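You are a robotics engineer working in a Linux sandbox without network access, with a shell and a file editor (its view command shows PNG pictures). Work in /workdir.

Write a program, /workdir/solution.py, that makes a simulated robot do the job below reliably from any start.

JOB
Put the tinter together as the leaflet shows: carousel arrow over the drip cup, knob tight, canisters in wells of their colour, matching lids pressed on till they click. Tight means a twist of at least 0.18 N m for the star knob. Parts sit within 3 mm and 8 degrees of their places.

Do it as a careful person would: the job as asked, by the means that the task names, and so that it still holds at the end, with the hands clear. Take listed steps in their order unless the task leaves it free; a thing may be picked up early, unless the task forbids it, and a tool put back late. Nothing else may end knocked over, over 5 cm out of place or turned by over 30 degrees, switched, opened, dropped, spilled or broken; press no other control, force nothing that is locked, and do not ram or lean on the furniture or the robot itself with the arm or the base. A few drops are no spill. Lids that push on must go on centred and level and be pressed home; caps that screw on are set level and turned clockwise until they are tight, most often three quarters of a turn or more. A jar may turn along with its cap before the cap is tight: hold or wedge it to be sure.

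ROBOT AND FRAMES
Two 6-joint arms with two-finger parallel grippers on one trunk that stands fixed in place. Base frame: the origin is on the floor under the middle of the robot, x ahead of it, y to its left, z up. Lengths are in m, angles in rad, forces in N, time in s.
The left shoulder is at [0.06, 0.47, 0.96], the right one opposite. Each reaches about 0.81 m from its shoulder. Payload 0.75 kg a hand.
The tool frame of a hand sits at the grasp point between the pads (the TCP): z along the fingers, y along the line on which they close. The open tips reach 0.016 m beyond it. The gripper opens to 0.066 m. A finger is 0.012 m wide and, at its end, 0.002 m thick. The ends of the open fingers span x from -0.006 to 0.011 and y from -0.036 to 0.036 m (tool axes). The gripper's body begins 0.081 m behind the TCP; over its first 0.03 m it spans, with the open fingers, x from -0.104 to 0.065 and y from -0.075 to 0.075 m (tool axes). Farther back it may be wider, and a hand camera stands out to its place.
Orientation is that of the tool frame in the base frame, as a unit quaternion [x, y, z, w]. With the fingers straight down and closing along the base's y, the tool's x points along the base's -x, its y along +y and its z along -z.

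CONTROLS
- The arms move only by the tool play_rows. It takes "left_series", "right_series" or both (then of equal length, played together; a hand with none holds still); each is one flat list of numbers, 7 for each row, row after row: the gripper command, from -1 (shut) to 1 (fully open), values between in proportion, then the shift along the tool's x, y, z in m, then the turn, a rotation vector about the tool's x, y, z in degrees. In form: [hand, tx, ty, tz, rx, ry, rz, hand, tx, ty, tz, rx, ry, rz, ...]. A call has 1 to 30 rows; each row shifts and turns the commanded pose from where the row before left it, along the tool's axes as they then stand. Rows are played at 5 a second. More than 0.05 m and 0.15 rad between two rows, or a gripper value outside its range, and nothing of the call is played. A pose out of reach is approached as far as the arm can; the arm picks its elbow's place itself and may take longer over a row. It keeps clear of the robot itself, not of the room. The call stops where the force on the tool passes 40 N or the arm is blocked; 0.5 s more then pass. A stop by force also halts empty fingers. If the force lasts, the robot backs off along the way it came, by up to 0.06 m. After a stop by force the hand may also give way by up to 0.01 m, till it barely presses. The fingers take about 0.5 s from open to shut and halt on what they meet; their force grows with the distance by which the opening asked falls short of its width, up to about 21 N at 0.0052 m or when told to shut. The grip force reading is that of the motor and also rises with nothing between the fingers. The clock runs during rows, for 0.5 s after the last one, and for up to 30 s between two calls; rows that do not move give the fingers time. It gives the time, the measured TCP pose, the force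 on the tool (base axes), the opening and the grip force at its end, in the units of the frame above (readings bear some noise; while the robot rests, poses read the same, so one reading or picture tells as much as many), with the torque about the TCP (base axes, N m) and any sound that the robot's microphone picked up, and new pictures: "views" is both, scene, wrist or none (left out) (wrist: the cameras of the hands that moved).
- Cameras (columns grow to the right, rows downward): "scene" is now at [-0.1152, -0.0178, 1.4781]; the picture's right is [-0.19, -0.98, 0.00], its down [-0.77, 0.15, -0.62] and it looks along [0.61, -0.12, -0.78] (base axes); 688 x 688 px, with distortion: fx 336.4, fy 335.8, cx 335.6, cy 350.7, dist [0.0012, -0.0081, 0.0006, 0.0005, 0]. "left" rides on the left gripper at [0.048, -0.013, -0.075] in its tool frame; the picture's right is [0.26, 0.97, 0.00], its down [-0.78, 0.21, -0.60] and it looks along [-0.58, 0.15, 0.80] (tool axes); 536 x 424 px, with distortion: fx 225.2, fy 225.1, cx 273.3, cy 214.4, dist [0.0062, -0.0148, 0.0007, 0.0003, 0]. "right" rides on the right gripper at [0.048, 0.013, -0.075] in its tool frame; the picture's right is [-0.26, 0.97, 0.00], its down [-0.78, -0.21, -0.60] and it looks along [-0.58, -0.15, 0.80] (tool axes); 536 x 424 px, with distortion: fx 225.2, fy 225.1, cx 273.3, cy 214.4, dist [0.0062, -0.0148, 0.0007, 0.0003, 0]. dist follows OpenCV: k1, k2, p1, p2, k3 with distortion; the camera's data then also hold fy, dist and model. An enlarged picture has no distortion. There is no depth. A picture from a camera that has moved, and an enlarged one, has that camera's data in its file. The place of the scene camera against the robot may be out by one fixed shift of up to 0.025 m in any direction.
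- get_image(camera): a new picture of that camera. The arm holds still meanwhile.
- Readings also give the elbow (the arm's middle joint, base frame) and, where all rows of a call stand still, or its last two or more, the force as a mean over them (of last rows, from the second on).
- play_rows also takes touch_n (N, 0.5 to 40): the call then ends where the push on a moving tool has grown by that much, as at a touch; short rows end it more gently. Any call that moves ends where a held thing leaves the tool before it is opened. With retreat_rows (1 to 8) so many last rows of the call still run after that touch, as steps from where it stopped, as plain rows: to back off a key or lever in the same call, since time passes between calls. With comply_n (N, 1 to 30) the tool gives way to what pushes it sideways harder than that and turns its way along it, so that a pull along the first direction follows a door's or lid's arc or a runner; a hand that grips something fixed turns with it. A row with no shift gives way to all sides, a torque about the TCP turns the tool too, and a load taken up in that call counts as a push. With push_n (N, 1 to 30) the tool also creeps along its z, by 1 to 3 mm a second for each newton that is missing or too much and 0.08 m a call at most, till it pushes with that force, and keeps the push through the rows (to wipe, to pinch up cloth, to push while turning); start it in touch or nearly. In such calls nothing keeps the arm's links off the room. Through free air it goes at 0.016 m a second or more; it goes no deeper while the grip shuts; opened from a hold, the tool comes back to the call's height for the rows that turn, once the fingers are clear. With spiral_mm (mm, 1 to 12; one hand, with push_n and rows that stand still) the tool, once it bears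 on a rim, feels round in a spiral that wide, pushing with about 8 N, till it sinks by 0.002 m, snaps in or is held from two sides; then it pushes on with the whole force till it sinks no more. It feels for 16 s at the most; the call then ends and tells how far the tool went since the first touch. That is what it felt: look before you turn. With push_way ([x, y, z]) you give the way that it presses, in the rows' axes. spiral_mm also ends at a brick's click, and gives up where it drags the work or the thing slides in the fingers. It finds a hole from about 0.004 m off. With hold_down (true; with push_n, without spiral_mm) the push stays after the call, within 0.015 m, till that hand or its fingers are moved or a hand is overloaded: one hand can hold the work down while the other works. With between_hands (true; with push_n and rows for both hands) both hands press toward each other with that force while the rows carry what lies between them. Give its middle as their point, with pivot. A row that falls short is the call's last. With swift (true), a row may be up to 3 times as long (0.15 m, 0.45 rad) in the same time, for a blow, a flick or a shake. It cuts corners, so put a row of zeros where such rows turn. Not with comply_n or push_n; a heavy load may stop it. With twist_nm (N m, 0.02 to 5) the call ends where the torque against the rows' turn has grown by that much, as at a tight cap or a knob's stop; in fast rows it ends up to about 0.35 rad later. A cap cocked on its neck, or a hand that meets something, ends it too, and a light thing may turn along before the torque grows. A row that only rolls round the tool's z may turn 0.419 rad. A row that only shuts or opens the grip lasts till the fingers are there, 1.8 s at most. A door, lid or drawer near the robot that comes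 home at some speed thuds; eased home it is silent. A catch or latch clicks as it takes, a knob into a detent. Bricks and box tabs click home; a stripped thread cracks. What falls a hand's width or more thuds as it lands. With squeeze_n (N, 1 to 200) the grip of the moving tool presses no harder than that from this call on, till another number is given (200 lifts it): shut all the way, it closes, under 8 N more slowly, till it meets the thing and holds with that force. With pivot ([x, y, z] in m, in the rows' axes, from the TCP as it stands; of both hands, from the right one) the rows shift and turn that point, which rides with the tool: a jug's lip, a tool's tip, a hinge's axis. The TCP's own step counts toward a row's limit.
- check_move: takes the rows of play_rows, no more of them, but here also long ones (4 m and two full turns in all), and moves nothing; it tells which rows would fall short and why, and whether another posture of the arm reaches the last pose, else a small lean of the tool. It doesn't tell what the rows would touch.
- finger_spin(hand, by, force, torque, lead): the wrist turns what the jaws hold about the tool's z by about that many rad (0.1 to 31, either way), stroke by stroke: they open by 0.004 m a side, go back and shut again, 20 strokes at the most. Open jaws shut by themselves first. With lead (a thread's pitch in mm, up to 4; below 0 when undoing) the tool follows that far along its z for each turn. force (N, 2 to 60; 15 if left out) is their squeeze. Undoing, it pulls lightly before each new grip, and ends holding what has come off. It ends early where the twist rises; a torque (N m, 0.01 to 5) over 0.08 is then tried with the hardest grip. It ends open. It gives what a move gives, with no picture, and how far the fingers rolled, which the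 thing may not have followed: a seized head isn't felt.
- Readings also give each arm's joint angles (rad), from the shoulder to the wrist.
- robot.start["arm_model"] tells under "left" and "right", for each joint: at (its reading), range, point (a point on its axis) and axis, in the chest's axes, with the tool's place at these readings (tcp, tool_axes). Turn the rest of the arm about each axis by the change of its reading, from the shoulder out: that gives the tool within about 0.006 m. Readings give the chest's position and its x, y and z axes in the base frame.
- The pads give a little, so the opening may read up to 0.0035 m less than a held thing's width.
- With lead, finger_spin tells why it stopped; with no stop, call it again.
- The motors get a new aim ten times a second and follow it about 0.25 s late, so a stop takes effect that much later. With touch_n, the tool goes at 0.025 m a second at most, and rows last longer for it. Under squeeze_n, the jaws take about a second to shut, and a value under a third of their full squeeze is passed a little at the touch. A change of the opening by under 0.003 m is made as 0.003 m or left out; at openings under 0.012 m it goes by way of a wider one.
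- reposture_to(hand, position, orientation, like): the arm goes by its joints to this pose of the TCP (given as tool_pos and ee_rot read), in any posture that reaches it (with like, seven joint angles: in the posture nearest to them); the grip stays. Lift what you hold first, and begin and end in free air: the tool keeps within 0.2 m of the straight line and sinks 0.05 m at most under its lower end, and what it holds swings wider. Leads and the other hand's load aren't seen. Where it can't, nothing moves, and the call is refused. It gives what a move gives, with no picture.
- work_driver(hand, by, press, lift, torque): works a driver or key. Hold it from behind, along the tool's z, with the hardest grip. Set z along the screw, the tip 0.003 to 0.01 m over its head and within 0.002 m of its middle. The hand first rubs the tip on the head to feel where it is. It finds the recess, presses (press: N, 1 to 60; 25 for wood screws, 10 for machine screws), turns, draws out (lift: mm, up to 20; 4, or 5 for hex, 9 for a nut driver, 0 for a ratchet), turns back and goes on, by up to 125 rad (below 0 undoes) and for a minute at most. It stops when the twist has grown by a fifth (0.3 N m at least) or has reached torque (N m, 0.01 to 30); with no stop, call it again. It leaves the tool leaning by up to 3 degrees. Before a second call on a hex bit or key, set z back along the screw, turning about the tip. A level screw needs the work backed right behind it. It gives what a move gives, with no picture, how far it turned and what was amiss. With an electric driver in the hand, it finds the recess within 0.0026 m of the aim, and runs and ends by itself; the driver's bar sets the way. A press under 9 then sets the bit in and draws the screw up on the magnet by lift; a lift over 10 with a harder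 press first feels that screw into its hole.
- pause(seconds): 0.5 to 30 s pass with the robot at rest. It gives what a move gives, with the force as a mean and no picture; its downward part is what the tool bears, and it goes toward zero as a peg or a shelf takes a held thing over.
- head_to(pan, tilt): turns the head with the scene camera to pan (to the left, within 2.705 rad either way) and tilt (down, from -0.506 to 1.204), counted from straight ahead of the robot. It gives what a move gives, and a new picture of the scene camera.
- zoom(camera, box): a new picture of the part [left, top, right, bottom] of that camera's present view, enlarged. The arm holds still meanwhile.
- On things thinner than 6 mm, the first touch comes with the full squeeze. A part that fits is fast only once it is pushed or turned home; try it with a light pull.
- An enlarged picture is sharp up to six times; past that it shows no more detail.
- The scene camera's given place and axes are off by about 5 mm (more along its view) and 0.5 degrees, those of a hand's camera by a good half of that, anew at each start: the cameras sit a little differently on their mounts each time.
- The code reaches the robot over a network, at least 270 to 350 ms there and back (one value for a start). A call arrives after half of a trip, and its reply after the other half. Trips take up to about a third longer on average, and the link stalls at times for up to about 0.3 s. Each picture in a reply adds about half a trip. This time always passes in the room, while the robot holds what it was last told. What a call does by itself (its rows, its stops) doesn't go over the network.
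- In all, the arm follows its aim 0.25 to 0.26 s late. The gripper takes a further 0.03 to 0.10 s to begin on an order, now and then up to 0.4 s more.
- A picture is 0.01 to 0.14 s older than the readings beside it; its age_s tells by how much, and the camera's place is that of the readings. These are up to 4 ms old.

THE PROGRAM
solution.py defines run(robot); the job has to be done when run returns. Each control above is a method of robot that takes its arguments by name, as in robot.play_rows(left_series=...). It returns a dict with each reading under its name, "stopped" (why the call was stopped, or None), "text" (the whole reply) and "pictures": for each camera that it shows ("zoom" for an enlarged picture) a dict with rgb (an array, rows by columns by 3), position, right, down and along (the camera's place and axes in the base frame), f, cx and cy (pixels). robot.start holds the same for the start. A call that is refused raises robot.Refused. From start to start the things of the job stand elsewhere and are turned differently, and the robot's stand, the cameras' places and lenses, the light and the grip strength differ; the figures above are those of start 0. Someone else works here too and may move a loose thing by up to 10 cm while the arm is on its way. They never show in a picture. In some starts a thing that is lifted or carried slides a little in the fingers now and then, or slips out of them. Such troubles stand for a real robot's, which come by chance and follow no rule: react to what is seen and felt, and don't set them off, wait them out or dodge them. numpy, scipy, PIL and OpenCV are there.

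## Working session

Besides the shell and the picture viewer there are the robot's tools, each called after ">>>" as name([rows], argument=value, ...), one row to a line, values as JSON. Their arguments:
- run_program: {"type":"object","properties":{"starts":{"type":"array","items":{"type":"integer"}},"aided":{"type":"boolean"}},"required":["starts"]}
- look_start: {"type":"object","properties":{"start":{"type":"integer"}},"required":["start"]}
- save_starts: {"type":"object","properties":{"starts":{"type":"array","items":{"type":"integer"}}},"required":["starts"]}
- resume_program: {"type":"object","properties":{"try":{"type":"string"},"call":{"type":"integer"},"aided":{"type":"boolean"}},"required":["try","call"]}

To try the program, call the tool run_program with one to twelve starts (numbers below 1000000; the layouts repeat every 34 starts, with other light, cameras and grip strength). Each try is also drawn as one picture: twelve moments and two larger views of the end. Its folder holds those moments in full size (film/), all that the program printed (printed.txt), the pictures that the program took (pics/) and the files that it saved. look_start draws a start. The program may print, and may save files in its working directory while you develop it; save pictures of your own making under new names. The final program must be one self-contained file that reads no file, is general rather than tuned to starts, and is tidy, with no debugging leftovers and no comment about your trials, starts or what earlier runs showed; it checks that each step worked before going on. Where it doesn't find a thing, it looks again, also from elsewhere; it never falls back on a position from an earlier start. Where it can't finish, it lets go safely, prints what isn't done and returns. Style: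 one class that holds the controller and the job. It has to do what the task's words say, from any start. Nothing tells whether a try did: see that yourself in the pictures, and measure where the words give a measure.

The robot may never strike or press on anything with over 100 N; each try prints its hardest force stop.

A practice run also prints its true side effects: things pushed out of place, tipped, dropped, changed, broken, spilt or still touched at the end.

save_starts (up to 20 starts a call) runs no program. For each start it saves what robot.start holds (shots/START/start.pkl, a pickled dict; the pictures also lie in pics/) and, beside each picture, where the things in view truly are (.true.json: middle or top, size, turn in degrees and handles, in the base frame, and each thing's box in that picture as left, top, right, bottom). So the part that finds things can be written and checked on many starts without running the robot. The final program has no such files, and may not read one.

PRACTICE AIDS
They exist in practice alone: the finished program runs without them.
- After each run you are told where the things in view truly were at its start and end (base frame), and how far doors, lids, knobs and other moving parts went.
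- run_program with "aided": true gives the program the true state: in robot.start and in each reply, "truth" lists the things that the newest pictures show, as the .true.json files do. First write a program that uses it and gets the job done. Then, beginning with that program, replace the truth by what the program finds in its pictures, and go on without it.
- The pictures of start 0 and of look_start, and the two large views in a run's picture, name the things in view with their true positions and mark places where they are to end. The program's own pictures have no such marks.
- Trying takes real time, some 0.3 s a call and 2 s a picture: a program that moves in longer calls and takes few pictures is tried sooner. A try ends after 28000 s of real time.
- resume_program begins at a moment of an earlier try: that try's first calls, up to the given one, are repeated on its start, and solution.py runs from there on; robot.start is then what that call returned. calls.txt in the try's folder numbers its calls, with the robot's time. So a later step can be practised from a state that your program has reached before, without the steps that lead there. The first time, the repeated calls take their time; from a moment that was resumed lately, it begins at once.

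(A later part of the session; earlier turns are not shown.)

```bash
cd /workdir && grep -n "TRUNK\|, -2)\|\[:-2\]\|\[-1\]\|leaflet'" src/*.py dev/*.py | cut -c1-190; sed -n 1,94p src/c_vision.py | grep -n "def cast" -A45; cat dev/dry.py
```

```text
src/b_shapes.py:119:    'leaflet': shape(block([(x, y, z) for y in (-210, 210) for x, z in ((0, 0), (151, 264), (156, 261), (5, 0))], 'paper')),
src/b_shapes.py:147:    thing = Record(token=object(), name=name, kind=name.split()[-1], seat=None, fast=False, seen=0, support=0.0,
src/d_search.py:210:    kind, found = name.split()[-1], []
src/d_search.py:232:    kind, large = name.split()[-1], SHAPES[name].reach > 0.08
src/d_search.py:233:    spots = table_spots(0.007, (0.6, 0.86), (-0.25, 0.35)) if kind == 'leaflet' else table_spots(0.007 if large else 0.003)
src/d_search.py:235:    yaws = {'leaflet': range(-20, 21, 5), 'base': range(-40, 41, 10), 'carousel': range(0, 360, 20)}.get(kind)
src/e_arm.py:4:TRUNK_FRONT, TRUNK_TOP, TABLE_HALF_WIDTH = 0.21, 0.845, 0.6
src/e_arm.py:150:    trunk = np.maximum(places[:, 0] - TRUNK_FRONT, places[:, 2] - TRUNK_TOP)
src/f_plan.py:10:STOCK = {'carousel': 1, 'base': 1, 'leaflet': 1, **{f'{paint} {kind}': 1 for kind in ('canister', 'lid') for paint in WELL_ANGLES},
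src/f_plan.py:92:    kind, angle = name.split()[-1], WELL_ANGLES.get(name.split()[0], 0)
src/g_robot.py:329:                   if thing is not arm.held and thing.kind != 'leaflet'}
src/h_job.py:33:                if np.delete(gaps_to(others, np.array([[*spot + z * UP, radius] for z in (0.005, 0.07)])), -2).min() >= 0:
src/h_job.py:109:            crowding = [np.maximum(0.05 - np.delete(gaps_to(others, np.array([[*place, 0.05]])), -2), 0) for place in places]
src/h_job.py:121:            if np.all(room(frame) > room(part.pose) - MM) and gaps_to(others, swept)[:-2].min() > 0:
src/h_job.py:488:        raise RuntimeError(f'the {step[0][0].split()[-1]} step could not be finished')
dev/bench_map.py:8:        fs=sorted(glob.glob(r+'/pics/*zoom.png'),key=lambda f:int(f.split('/')[-1].split('_')[0]))[:3]
dev/bench_map.py:10:        if len(fs)==3 and int(r.split('/')[-1][:3])>=lo and int(fs[2].split('/')[-1].split('_')[0])<=12 and ('zoom' in c[:300]): out[int(r.split('start')[-1])]=fs
dev/bench_search.py:8:    for name,n in [('carousel',1),('base',1),('leaflet',1)]+[(c+' canister',1) for c in WELL_ANGLES]+[(c+' lid',1) for c in WELL_ANGLES]+[('cup',1),('stirrer',4),('plun
dev/data.py:11:        elif tag[0]=='z' and tag[1]!='scene': out[-1][2].append(r['pictures']['zoom'])
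dev/dry.py:9:        if len(a)>7 and isinstance(a[5],str) and a[5]=='cost': s.mv.append((a[0],max(a[6],a[7]),a[-1] if isinstance(a[-1],str) else 'way'))
dev/dry.py:17:    def glide(s,arm,*goals,**o): s.go(arm,goals[-1])
dev/dry.py:57:        if int(f.split('_')[-1][:-4])<12 and int(f.split('/')[-2][:3])>=23:
dev/dry.py:59:    L={int(k.split('start')[-1])%34:k for k in sorted(M)}
dev/dry_fall.py:6:    if int(f.split('_')[-1][:-4])<12 and int(f.split('/')[-2][:3])>=23:
dev/dry_fall.py:8:L={int(k.split('start')[-1])%34:k for k in sorted(M)}
dev/dry_fall.py:29:        if g[:-2].min()>0 and g[-1]>0: break
dev/dry_fall.py:55:        print(l,seed,ok,mid[:2].round(2),'r%.2f'%np.linalg.norm(rel),'yaw %.0f'%(yaw/DEG),'%.0fs'%(time.time()-t),len(mis),{str(x) for x in mis} or '',[(n.split()[-1][:4],
dev/dry_wide.py:16:    return g[:-2].min()>0 and g[-1]>0.004
dev/dry_wide.py:60:            print(kind,'%d,%d'%(l,seed),ok,mid[:2].round(2),'r%.2f far%.2f'%(np.linalg.norm(rel),far),'yaw %.0f z%.0f'%(yaw/DEG,z),'%.0fs'%(time.time()-t),len(mis),{str(x)
dev/harness.py:59:        rows[-1][0]=wide; s.say('DROPPING',arm.held.name,arm.held.pose[:3,3]*1e3)
dev/harness.py:64:        if drops and mouth==arm.seat.mouths[-1] and not arm.seat.wayside:
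dev/harness.py:83:        low=[(t.name,int(t.seen),round(float(t.support),2)) for t in s.things if t.seen>=20 and t.support<.45 and t.kind!='leaflet' and t is not arm.held]
dev/harness.py:95:    cfg.update(cfg.get('starts',{}).get(os.getcwd().split('start')[-1],{}))
dev/plan_test.py:16:        kind=name.split()[-1]; t=time.time(); best=[]
dev/plan_test.py:24:        print('  %-16s %5.1f %-5s'%(name,c,h),None if a is None else ((a[1:3]/DEG).round(),round(b[2]/DEG),a[0].round(1),b[0].round(1)),'put min',[round(float(x[-1]),1) f
dev/replay.py:4:    fs=sorted((f[:-4] for f in glob.glob(run+'/pics/*.png') if not f.split('/')[-1].startswith('000')),key=lambda f:int(f.split('/')[-1].split('_')[0]))
dev/stats.py:18:            if float(p)<0.1: low[n.split()[-1],int(s)>=40]+=1
dev/t_lid.py:5:    fs=sorted((f[:-4] for f in glob.glob(run+'/pics/*.png') if not f.split('/')[-1].startswith('000')),key=lambda f:int(f.split('/')[-1].split('_')[0]))
dev/t_peck.py:7:    want=set(range(ns[0]-3,ns[-1]+4)); err=None; rows=[]
dev/t_peck.py:17:    print(r,'seated',rows[-1][1][:3])
dev/t_peck.py:18:    for n,o,s in rows: print('  ',n,'P' if n in pecks else ' ',o[:3]-rows[-1][1][:3],'tilt',o[3:5],'slid',s[:2],s[3:])
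dev/t_shove.py:16:    cv2.line(im,px([TRUNK_FRONT,-1]),px([TRUNK_FRONT,1]),(0,0,0)); cv2.circle(im,px([.06,-.47]),int(.76*900),(0,200,200)); cv2.putText(im,a,(4,14),0,.5,(0,0,0))
dev/t_shove.py:20:    im[-1]=im[:,-1]=0; ims.append(im)
dev/t_torque.py:3:L={int(k.split('start')[-1])%34:k for k in sorted(M)}
49:def cast_on_shape(form, origin, ways):
50-    """Distance and colour of the first face that each ray meets."""
51-    depth, colour = np.full(len(ways), np.inf), np.zeros((len(ways), 3))
52-    rows = np.arange(len(ways))
53-    if len(form.faces):
54-        cx, cy, r0, z0, r1, z1, gap_x, gap_y, gap_cos = form.faces.T
55-        ox, oy, oz = origin[0] - cx, origin[1] - cy, origin[2] - z0
56-        dx, dy, dz = ways.T[:, :, None]
57-        flat = z0 == z1
58-        slope = (r1 - r0) / np.where(flat, 1, z1 - z0)
59-        radius = r0 + slope * oz
60-        a, b = dx * dx + dy * dy - (slope * dz) ** 2, ox * dx + oy * dy - radius * slope * dz
61-        root = np.sqrt(b * b - a * (ox * ox + oy * oy - radius * radius))
62-        best = np.full(a.shape, np.inf)
63-        for t in ((-b - root) / a, (-b + root) / a):
64-            t = np.where(flat, -oz / dz, t)
65-            x, y = ox + t * dx, oy + t * dy
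66-            r = np.hypot(x, y)
67-            share = np.where(flat, (r - r0) / (r1 - r0), (oz + t * dz) / (z1 - z0))
68-            met = (t > 0) & (share >= 0) & (share <= 1) & (x * gap_x + y * gap_y <= gap_cos * r)
69-            best = np.where(met & (t < best), t, best)
70-        first = best.argmin(1)
71-        depth, colour = best[rows, first], form.colours[first]
72-    for normals, offsets, colours in form.prisms:
73-        rate = ways @ normals.T
74-        t = (offsets - normals @ origin) / rate
75-        enter = np.where(rate < 0, t, -np.inf)
76-        first = enter.argmax(1)
77-        enter = enter[rows, first]
78-        met = (enter > 0) & (enter < np.where(rate > 0, t, np.inf).min(1)) & (enter < depth)
79-        depth[met], colour[met] = enter[met], colours[first[met]]
80-    return depth, colour
81-
82-
83:def cast(bodies, origin, ways):
84-    """Distance, colour and index of the body (-1 for the table) that each ray meets first."""
85-    with np.errstate(all='ignore'):
86-        depth = np.where(ways[:, 2] < 0, (TABLE_Z - origin[2]) / ways[:, 2], 10.0) + 1e-4
87-        colour, owner = np.tile(np.array(PAINT['table'], float), (len(ways), 1)), np.full(len(ways), -1)
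88-        for index, thing in enumerate(bodies):
89-            middle = carry(thing.pose, thing.shape.middle) - origin
90-            near = np.flatnonzero(middle @ middle - (ways @ middle) ** 2 < thing.shape.reach ** 2)
91-            if len(near):
92-                t, paint = cast_on_shape(thing.shape, carry(inverse(thing.pose), origin), ways[near] @ thing.pose[:3, :3])
93-                first = t < depth[near]
94-                depth[near[first]], colour[near[first]], owner[near[first]] = t[first], paint[first], index
"""Kinematic dry run of the planner on stored maps."""
exec(open('/workdir/dev/harness.py').read())
import sys
class Dry(Assembler):
    cfg={}; verbose=False
    def say(s,*a):
        if s.verbose or a[0]=='MISHAP': print('   ',*map(fmt,a))
        if a[0]=='  travel': s.trav.append(a[1:])
        if len(a)>7 and isinstance(a[5],str) and a[5]=='cost': s.mv.append((a[0],max(a[6],a[7]),a[-1] if isinstance(a[-1],str) else 'way'))
    def checkpoint(s,k): pass
    def prepare(s):
        for arm in s.arms: s.park(arm)
    def survey(s):
        for arm in s.arms: s.park(arm)
    def scout(s,n): pass
    def look(s,arm,unsure=None): pass
    def glide(s,arm,*goals,**o): s.go(arm,goals[-1])
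    def swing(s,arm,q): arm.joints=q; arm.parked=False; s.follow(arm); s.swings+=1
    def set_jaws(s,arm,width,**o): arm.width=width or 0.03
    def go(s,arm,tool):
        q=nearest(readings_for(arm,tool),arm.joints); s.swing(arm,q); s.swings-=1
    def take(s,arm,part,way):
        tool=part.pose@grasp_on(part,*way[1:3]); s.park(s.other(arm))
        s.travel(arm,nearest(readings_for(arm,shifted(tool,LIFT*UP)),way[3:])); s.go(arm,tool)
        arm.width=part.handling.width; arm.held,arm.grip=part,inverse(arm.tool)@part.pose
        home=part.seat or seat_at(part.pose,RACK_DEPTH*(part.kind=='plunger' and stands(part.pose)))
        out=s.way_out(part); arm.home,part.seat=(home,0,way[3:]),None
        s.go(arm,shifted(tool,max(LIFT,home.depth+HOVER)*UP+out))
    def put(s,arm,seat,turn,like):
        part=arm.held; frame=pose_of(seat)@upright([0,0,0],turn); tool=frame@inverse(arm.grip)
        s.travel(arm,nearest(readings_for(arm,shifted(tool,(seat.depth+HOVER)*UP)),like)); s.go(arm,tool)
        arm.held,part.seat=None,seat if seat.host else None; settle(part,frame)
        arm.width=part.handling.opening; s.go(arm,shifted(tool,LIFT*UP))
    def tighten(s,knob):
        arm,way,angle=s.plan_strokes(knob); s.mv.append(('stroke%d'%round(angle/DEG),way[0],'final')); s.park(s.other(arm))
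        s.travel(arm,nearest(readings_for(arm,shifted(knob.pose@grasp_on(knob,*way[1:3]),LIFT*UP)),way[3:]))
        knob.fast=True; knob.pose=shifted(knob.pose,-.0074*UP)
    def shove(s,part,arm,way,start,end):
        frame=[f for a,b,f in shoves(part) if np.allclose(a,start) and np.allclose(b,end)][0]
        tool=lambda p: pose(p)@grasp_on(EMPTY_HAND,*way[1:3]); s.park(s.other(arm))
        s.travel(arm,nearest(readings_for(arm,tool(start+LIFT*UP)),way[3:])); arm.width=0; s.go(arm,tool(start)); s.go(arm,tool(end))
        if s.verbose: print('    shove',arm.name,way[:3]/[1,DEG,DEG],start,end,carry(frame,part.shape.middle))
        settle(part,nudged(frame,np.r_[0,0,0,0,0,s.rng.normal(0,.1)],carry(frame,part.shape.middle))); s.go(arm,tool(.8*end+.2*start+LIFT*UP)); s.mv.append(('PU',way[0],'shove')); s.survey()
    def press_home(s,lid): lid.fast=True
def dry(things,verbose=False,start=pickle.load(open('/workdir/shots/0/start.pkl','rb'))):
    R=type('R',(),dict(start=start,Refused=KeyError)); j=Dry(R); j.verbose=verbose; j.trav=[]; j.mv=[]; j.swings=0
    j.things=things
    if not j.named('rack'):
        P=np.array([b.pose[:2,3] for b in j.named('plunger')]); d=np.linalg.svd(P-P.mean(0))[2][0]
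        j.things.append(body('rack',upright([*P.mean(0),TABLE_Z],np.arctan2(d[1],d[0])+np.pi/2)))
    t=time.time(); j.assemble()
    print('   moves',len(j.mv),'swings',j.swings,'tight travels',sum(x[0]<.03 for x in j.trav),'high',sum(max(x[1:])>.15 for x in j.trav),'%.0fs'%(time.time()-t),[(n,round(float(c),1),w) for n,c,w in j.mv if c>4 or w!='final' or 'stroke' in n])
    return j
if __name__=='__main__':
    M=pickle.load(open('/workdir/dev/maps.pkl','rb'))
    for f in glob.glob('/workdir/runs/0[2-9]*/state_*.pkl'):
        if int(f.split('_')[-1][:-4])<12 and int(f.split('/')[-2][:3])>=23:
            step,st,_=undump(f); M[f.split('/')[-2]]=[(b.name,b.pose) for b in st['things']]
    L={int(k.split('start')[-1])%34:k for k in sorted(M)}
    for l in sorted(L):
        if len(sys.argv)<2 or str(l) in sys.argv[1:]:
            print(l,L[l]); dry([body(*b) for b in M[L[l]]],'-v' in sys.argv)
```

```bash
cd /workdir && cat dev/cfg.json && wc -l src/*.py && cat src/a_head.py src/b_shapes.py
```

```text
{"until":20,
"starts":{
"1":{"seatdrop":{"spacer":[[12,0]],"knob":[[10,0]],"canister":[[20,0],null,[22,4]],"stirrer":[[78,0],null,[40,0]],"lid":[[30,0],null,[50,0]],"plunger":[[62,0],null,[30,0]]}},
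"10":{"loose":1,"slips":{"cup":[1.4],"canister":[null,0.9,null,1.5],"stirrer":[null,0.9],"lid":[null,null,1.4],"plunger":[null,null,1.3]}},
"11":{"loose":1,"slips":{"spacer":[1.4],"canister":[1.3,null,null,0.9],"stirrer":[1.5],"lid":[0.9,null,1.7],"plunger":[null,0.9]}}
}}
   113 src/a_head.py
   170 src/b_shapes.py
   285 src/c_vision.py
   269 src/d_search.py
   151 src/e_arm.py
   145 src/f_plan.py
   353 src/g_robot.py
   519 src/h_job.py
  2005 total
"""Assembles the carousel tinter.

The scene camera maps the table by fitting edge models of the parts to its pictures. Each part is
taken with a leaning hand whose camera looks straight down past the fingers; that camera measures
the held part against its seat, so the arm's own errors drop out.
"""
from contextlib import suppress
from itertools import combinations, islice, product
from types import SimpleNamespace as Record

import cv2
import numpy as np
from scipy.linalg import block_diag
from scipy.ndimage import distance_transform_edt
from scipy.spatial import ConvexHull
from scipy.spatial.transform import Rotation

MM = 1e-3
DEG = np.pi / 180
TABLE_Z = 0.74
UP = np.array([0.0, 0.0, 1.0])
HEADINGS = np.arange(0, 360, 10) * DEG


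# ---------------------------------------------------------------- poses

def pose(position=(0, 0, 0), turn=None):
    """4 x 4 pose from a position and a rotation matrix."""
    out = np.eye(4)
    out[:3, 3] = position
    if turn is not None:
        out[:3, :3] = turn
    return out


def rotation(vector):
    return cv2.Rodrigues(np.asarray(vector, float))[0]


def about_y(angle):
    c, s = np.cos(angle), np.sin(angle)
    return np.array([[c, 0, s], [0, 1, 0], [-s, 0, c]])


def about_z(angle):
    c, s = np.cos(angle), np.sin(angle)
    return np.array([[c, -s, 0], [s, c, 0], [0, 0, 1]])


def rotation_vector(matrix):
    return Rotation.from_matrix(matrix[:3, :3]).as_rotvec()


def upright(position, yaw=0.0):
    return pose(position, about_z(yaw))


def inverse(frame):
    return pose(-frame[:3, :3].T @ frame[:3, 3], frame[:3, :3].T)


def carry(frame, points):
    return np.asarray(points) @ frame[:3, :3].T + frame[:3, 3]


def nudged(frame, step, pivot=None):
    """The pose turned by step[3:] about the pivot (its own origin by default), shifted by step[:3]."""
    pivot = frame[:3, 3] if pivot is None else pivot
    turn = rotation(step[3:])
    return pose(pivot + turn @ (frame[:3, 3] - pivot) + step[:3], turn @ frame[:3, :3])


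def shifted(frame, shift):
    return pose(frame[:3, 3] + shift, frame[:3, :3])


def spun(frame, angle):
    """The pose turned about its own z."""
    return frame @ upright([0, 0, 0], angle)


def step_between(start, goal):
    """The step for which nudged(start, step) is the goal."""
    return np.r_[goal[:3, 3] - start[:3, 3], rotation_vector(goal[:3, :3] @ start[:3, :3].T)]


def stands(frame):
    return frame[2, 2] > 0.9


def lies(frame):
    return abs(frame[2, 2]) < 0.5


def roll_of(frame):
    """How far a lying frame is rolled about its z from where its x points down."""
    return np.arctan2(frame[2, 1], -frame[2, 0])


def wrapped(angle, period=2 * np.pi):
    return (angle + period / 2) % period - period / 2


def spread(x, y, z, roll, pitch, yaw, axes=np.eye(3), lever=np.zeros(3)):
    """Root of a pose's covariance, from standard deviations in mm and degrees along the axes.

    The lever leads from the point about which it may turn to its origin."""
    root = block_diag(axes, axes) * [x * MM, y * MM, z * MM, roll * DEG, pitch * DEG, yaw * DEG]
    root[:3] += np.cross(root[3:].T, lever).T
    return root


FIXED = spread(0, 0, 0, 0, 0, 0)

# ---------------------------------------------------------------- shapes of the parts (mm)

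PAINT = {
    'table': (176, 147, 102), 'base': (108, 124, 130), 'disc': (47, 46, 46), 'black': (26, 20, 15),
    'white': (236, 228, 212), 'orange': (243, 118, 28), 'brass': (185, 140, 22), 'steel': (150, 145, 140),
    'rod': (136, 110, 66), 'wood': (190, 148, 80), 'screw': (100, 88, 82), 'bore': (10, 9, 9),
    'shaded': (155, 144, 120), 'mirror': (98, 76, 40), 'paper': (215, 210, 195),
    'red': (192, 30, 12), 'green': (28, 124, 54), 'blue': (18, 80, 168), 'yellow': (242, 188, 12)}
WELL_ANGLES = {'green': 45 * DEG, 'red': 135 * DEG, 'blue': -45 * DEG, 'yellow': -135 * DEG}
TURN_PERIOD = {'canister': 360 * DEG, 'stirrer': 180 * DEG, 'knob': 60 * DEG}
WELL_RADIUS, BARREL_OFFSET, RING_OFFSET = 60.0, 36.0, -90.0


def lathe(*profile, at=(0, 0), gap=(0, 0)):
    """A turned solid. Each (radius, height, paint, shade) also colours the face up to the next one;
    gap is the direction and half width of a sector that is left out."""
    return 'lathe', profile, at, gap


def prism(corners, bottom, top, paint, shade=0.7):
    """A convex upright prism, corners anticlockwise; shade is that of its sides."""
    return 'prism', np.array(corners, float), (bottom, top), (paint, shade)


def block(corners, paint):
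    """The convex solid round these corners."""
    return 'block', np.array(corners, float), None, paint


def oblong(x0, x1, y0, y1, angle=0.0):
    return np.array([(x0, y0), (x1, y0), (x1, y1), (x0, y1)]) @ rotation(UP * angle)[:2, :2].T


def shape(*solids):
    """Tables of faces and edges, in metres, for ray casting and edge matching."""
    faces, colours, circles, prisms, lines = [], [], [], [], []
    for kind, outline, where, more in solids:
        if kind == 'lathe':
            sector = [np.cos(more[0]), np.sin(more[0]), np.cos(more[1]) if more[1] else 2.0]
            circles += [[*np.array([*where, r, z]) * MM, *sector] for r, z, *_ in outline if r]
            for (r0, z0, paint, shade), (r1, z1, *_) in zip(outline, outline[1:]):
                faces.append([*np.array([*where, r0, z0, r1, z1]) * MM, *sector])
                colours.append(np.array(PAINT[paint]) * shade)
            continue
        if kind == 'block':
            hull = ConvexHull(outline * MM)
            prisms.append((hull.equations[:, :3], -hull.equations[:, 3], np.tile(PAINT[more], (hull.nsimplex, 1))))
            lines += [outline[list(pair)] * MM for pair in {p for s in hull.simplices for p in combinations(sorted(s), 2)}]
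            continue
        low, high = (np.c_[outline, np.full(len(outline), z)] * MM for z in where)
        normals = np.cross(np.roll(low, -1, 0) - low, UP)
        normals = np.vstack([normals / np.linalg.norm(normals, axis=1)[:, None], UP, -UP])
        offsets = np.sum(normals * np.vstack([low, high[0], low[0]]), 1)
        prisms.append((normals, offsets, np.outer([more[1]] * len(low) + [1, more[1]], PAINT[more[0]])))
        lines += list(zip(high, np.roll(high, -1, 0)))
        if where[1] - where[0] > 1:
            lines += list(zip(low, np.roll(low, -1, 0))) + list(zip(low, high))
    circles, lines = np.array(circles).reshape(-1, 7), np.array(lines).reshape(-1, 2, 3)
    rims = np.vstack([circles[:, [0, 1, 3]] + np.outer(circles[:, 2], way) for way in ((1, 1, 0), (-1, -1, 0))])
    extent = np.vstack([rims, lines.reshape(-1, 3)])
    low, high = extent.min(0), extent.max(0)
    return Record(faces=np.array(faces).reshape(-1, 9), colours=np.array(colours).reshape(-1, 3), circles=circles,
                  prisms=prisms, lines=lines, middle=(low + high) / 2, half=(high - low) / 2,
                  reach=np.linalg.norm(high - low) / 2)


def carousel_solids():
    yield lathe((0, 0, 'disc', .6), (114, 0, 'disc', .55), (114, 6, 'disc', 1), (18, 6, 'disc', .55),
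                (18, 34, 'disc', 1.1), (8.4, 34, 'bore', 1), (8.4, 0))
    yield prism([(-82, 13.3), (-108, 0), (-82, -13.3)], 6, 6.2, 'white')
    for paint, angle in WELL_ANGLES.items():
        at = WELL_RADIUS * np.array([np.cos(angle), np.sin(angle)])
        yield lathe((27, 6, paint, .7), (27, 17, paint, 1), (23.3, 17, paint, .7), (23.3, 6), at=at, gap=(angle, 42 * DEG))
        yield lathe((23.3, 6.4, paint, .85), (0, 6.4), at=at)
        for y0, y1 in ((11, 13.8), (-13.8, -11)):
            yield prism(oblong(90, 103, y0, y1, angle), 6, 17, paint, 0.85)


def base_solids():
    yield prism(oblong(-124.7, 69.8, -64.8, 64.8), 0, 6, 'base', 0.8)
    yield lathe((32, 6, 'base', 1.1), (22.6, 22, 'base', .85), (22.6, 64, 'base', .6), (45, 64, 'base', .9),
                (45, 70, 'base', 1), (8, 70, 'bore', 2), (8, 105.8, 'bore', 2), (6, 108, 'bore', 2),
                (3.8, 108, 'bore', 2), (3.8, 125, 'shaded', 1), (0, 125))
    yield lathe((26.7, 6, 'base', .65), (26.7, 12.7, 'base', 1.12), (23.2, 12.7, 'base', .65), (23.2, 8, 'base', 1), (0, 8), at=(RING_OFFSET, 0))
    yield lathe((3.5, 70, 'steel', .55), (3.5, 76.6, 'steel', 1.3), (0, 76.6), at=(-33, 0))
    for at in oblong(-113, 59, -53, 53):
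        yield lathe((3.6, 6.3, 'screw', 1), (0, 6.3), at=at)


def canister_solids(paint, foot, barrel):
    yield lathe((0, 0, foot, .85), (23, 0, foot, 1), (23, 25.6, paint, .8), (23, 57.4, 'white', .88),
                (23, 73.8, 'white', 1), (20.4, 73.8, 'shaded', .65), (20.4, 4, 'shaded', .17), (0, 4))
    yield lathe((0, 0, barrel, 1), (9.8, 0, barrel, 1), (9.8, 58, 'steel', 1), (6.9, 58, 'bore', 1), (6.9, 3, 'bore', 1),
                (0, 3), at=(BARREL_OFFSET, 0))


FINGER = np.array([(-1, 0, 16.8), (8.9, 0, 16.8), (8.9, 2, 16.8), (-1, 2, 16.8), (20.2, 25.7, -39), (19, 5.4, -36),
                   (-26.2, 7, -54), (-26.2, 28, -54)])
KNUCKLE = np.array([(19, 5, -36), (20.2, 26, -39), (28, 27, -46), (28, 5, -46), (28, 29, -68), (28, 4, -68),
                    (-26.2, 6.5, -54), (-26.2, 4, -68), (-26.2, 29, -68)])
LID = [(6.1, 3, .6), (9.1, 0, 1), (18.5, 0, .6), (19.8, 2.5, .6), (19.8, 6, .65), (24, 6, .7), (24, 16, 1), (6.1, 16, .4), (6.1, 3, .4)]
STAR = [(16.3 * np.cos(a * DEG), 16.3 * np.sin(a * DEG)) for k in range(0, 360, 60) for a in (k - 7, k + 7)]
SHAPES = {
    'base': shape(*base_solids()),
    'carousel': shape(*carousel_solids()),
    'cup': shape(lathe((0, 0, 'white', 1), (22.8, 0, 'white', .85), (22.8, 32, 'white', 1), (20.4, 32, 'white', .55),
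                       (20.4, 4.5, 'white', .35), (0, 4.5))),
    'spacer': shape(lathe((8.3, 0, 'brass', .5), (15, 0, 'brass', .6), (15, 9, 'brass', 1), (8.3, 9, 'brass', .25),
                          (8.3, 0.2, 'table', .25), (0, 0.2))),
    'knob': shape(lathe((0, 0, 'black', 1), (12.4, 0, 'black', 1), (12.4, 16)), prism(STAR, 16, 27.4, 'black', 1)),
    'stirrer': shape(lathe((0, 0, 'black', 1), (19.4, 0, 'black', 1), (19.4, 4.4, 'black', 1), (5, 4.4, 'black', 1),
                           (5, 105, 'black', 1), (2.5, 108, 'black', 1), (0, 108)),
                     prism(oblong(-16.6, 16.6, -1.5, 1.5), 4.4, 44, 'black', 1)),
    'plunger': shape(lathe((0, 0, 'rod', 1), (6.4, 0, 'rod', 1), (6.4, 88.5, 'orange', .7), (9.4, 88.5, 'orange', .9),
                           (9.4, 104.2, 'orange', 1), (7.7, 106, 'orange', 1), (0, 106))),
    'finger': shape(block(FINGER, 'black')),
    'other finger': shape(block(FINGER * [1, -1, 1], 'black')),
    'leaflet': shape(block([(x, y, z) for y in (-210, 210) for x, z in ((0, 0), (151, 264), (156, 261), (5, 0))], 'paper')),
    'rack': shape(prism(oblong(-18, 18, -102.4, 102.4), 0, 30, 'wood', 0.7))}
for _paint in WELL_ANGLES:
    SHAPES[_paint + ' canister'] = shape(*canister_solids(_paint, 'shaded', 'mirror'))
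    SHAPES[f'fallen {_paint} canister'] = shape(*canister_solids(_paint, 'white', 'screw'))
    SHAPES[_paint + ' lid'] = shape(lathe(*((r, z, _paint, shade) for r, z, shade in LID)))
    SHAPES[f'fallen {_paint} lid'] = shape(lathe(*((r, z, _paint, 0.8) for r, z, _ in LID)))


def handling(height, width, mouths, period=None, weight=0.2, blinding=False, room=16):
    """How a kind of part is taken (mm, N): the height and width at which it is gripped, the heights over its seat at
    which it has to enter something, the turn after which it looks the same to the fingers (None if it is round),
    whether it fills the hand camera's view, and how much wider than it the fingers open."""
    return Record(height=height * MM, width=width * MM, opening=(width + room) * MM, mouths=np.array(mouths) * MM,
                  period=period, weight=weight, blinding=blinding)


HANDLING = {
    'cup': handling(22, 45.6, [4.7]), 'carousel': handling(26, 36, [55, 36, 6.6], 360 * DEG, weight=3.7, blinding=True),
    'spacer': handling(9, 30, [21, 4]), 'knob': handling(22, 31.6, [4.6]),
    'canister': handling(67, 46, [10.6], 360 * DEG, weight=0.7), 'stirrer': handling(97, 10, [70]),
    'lid': handling(11, 48, [41, 2.6]), 'plunger': handling(97, 18.8, [55])}
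MID_SHAFT = handling(55, 10, [70])
EMPTY_HAND = Record(handling=handling(9.5, 0, [], room=0))


def body(name, frame):
    """A thing on the map; its own token makes it equal to itself alone."""
    thing = Record(token=object(), name=name, kind=name.split()[-1], seat=None, fast=False, seen=0, support=0.0,
                   score=0.0, missed=False, excused=False)
    settle(thing, frame)
    return thing


def settle(thing, frame):
    """Gives a thing its pose, with the looks that go with it and its usual grip."""
    thing.pose, thing.handling = frame, HANDLING.get(thing.kind)
    thing.shape = SHAPES.get(thing.name if stands(frame) else 'fallen ' + thing.name, SHAPES[thing.name])


def lying(foot, middle, slope=0.0, roll=0.0):
    """A part on its side: the height of its foot and the way to its middle (mm), its axis' slope and its roll about that."""
    return pose(np.array([-middle, 0, foot]) * MM, about_y((90 - slope) * DEG) @ about_z(roll * DEG))


def flipped(height):
    return pose(height * MM * UP, about_y(np.pi))


FALLEN = {'cup': [lying(22.8, 16), flipped(32)], 'spacer': [lying(15, 4.5)], 'knob': [lying(12.3, 14, 8), flipped(27.4)],
          'canister': [lying(23, 37, roll=180), flipped(73.8)], 'lid': [lying(24, 8), flipped(16)],
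          'stirrer': [lying(19.8, 54, -8.2, 50), lying(19.4, 54, 1.5, 50)], 'plunger': [lying(6.4, 53, 1.9)]}
```

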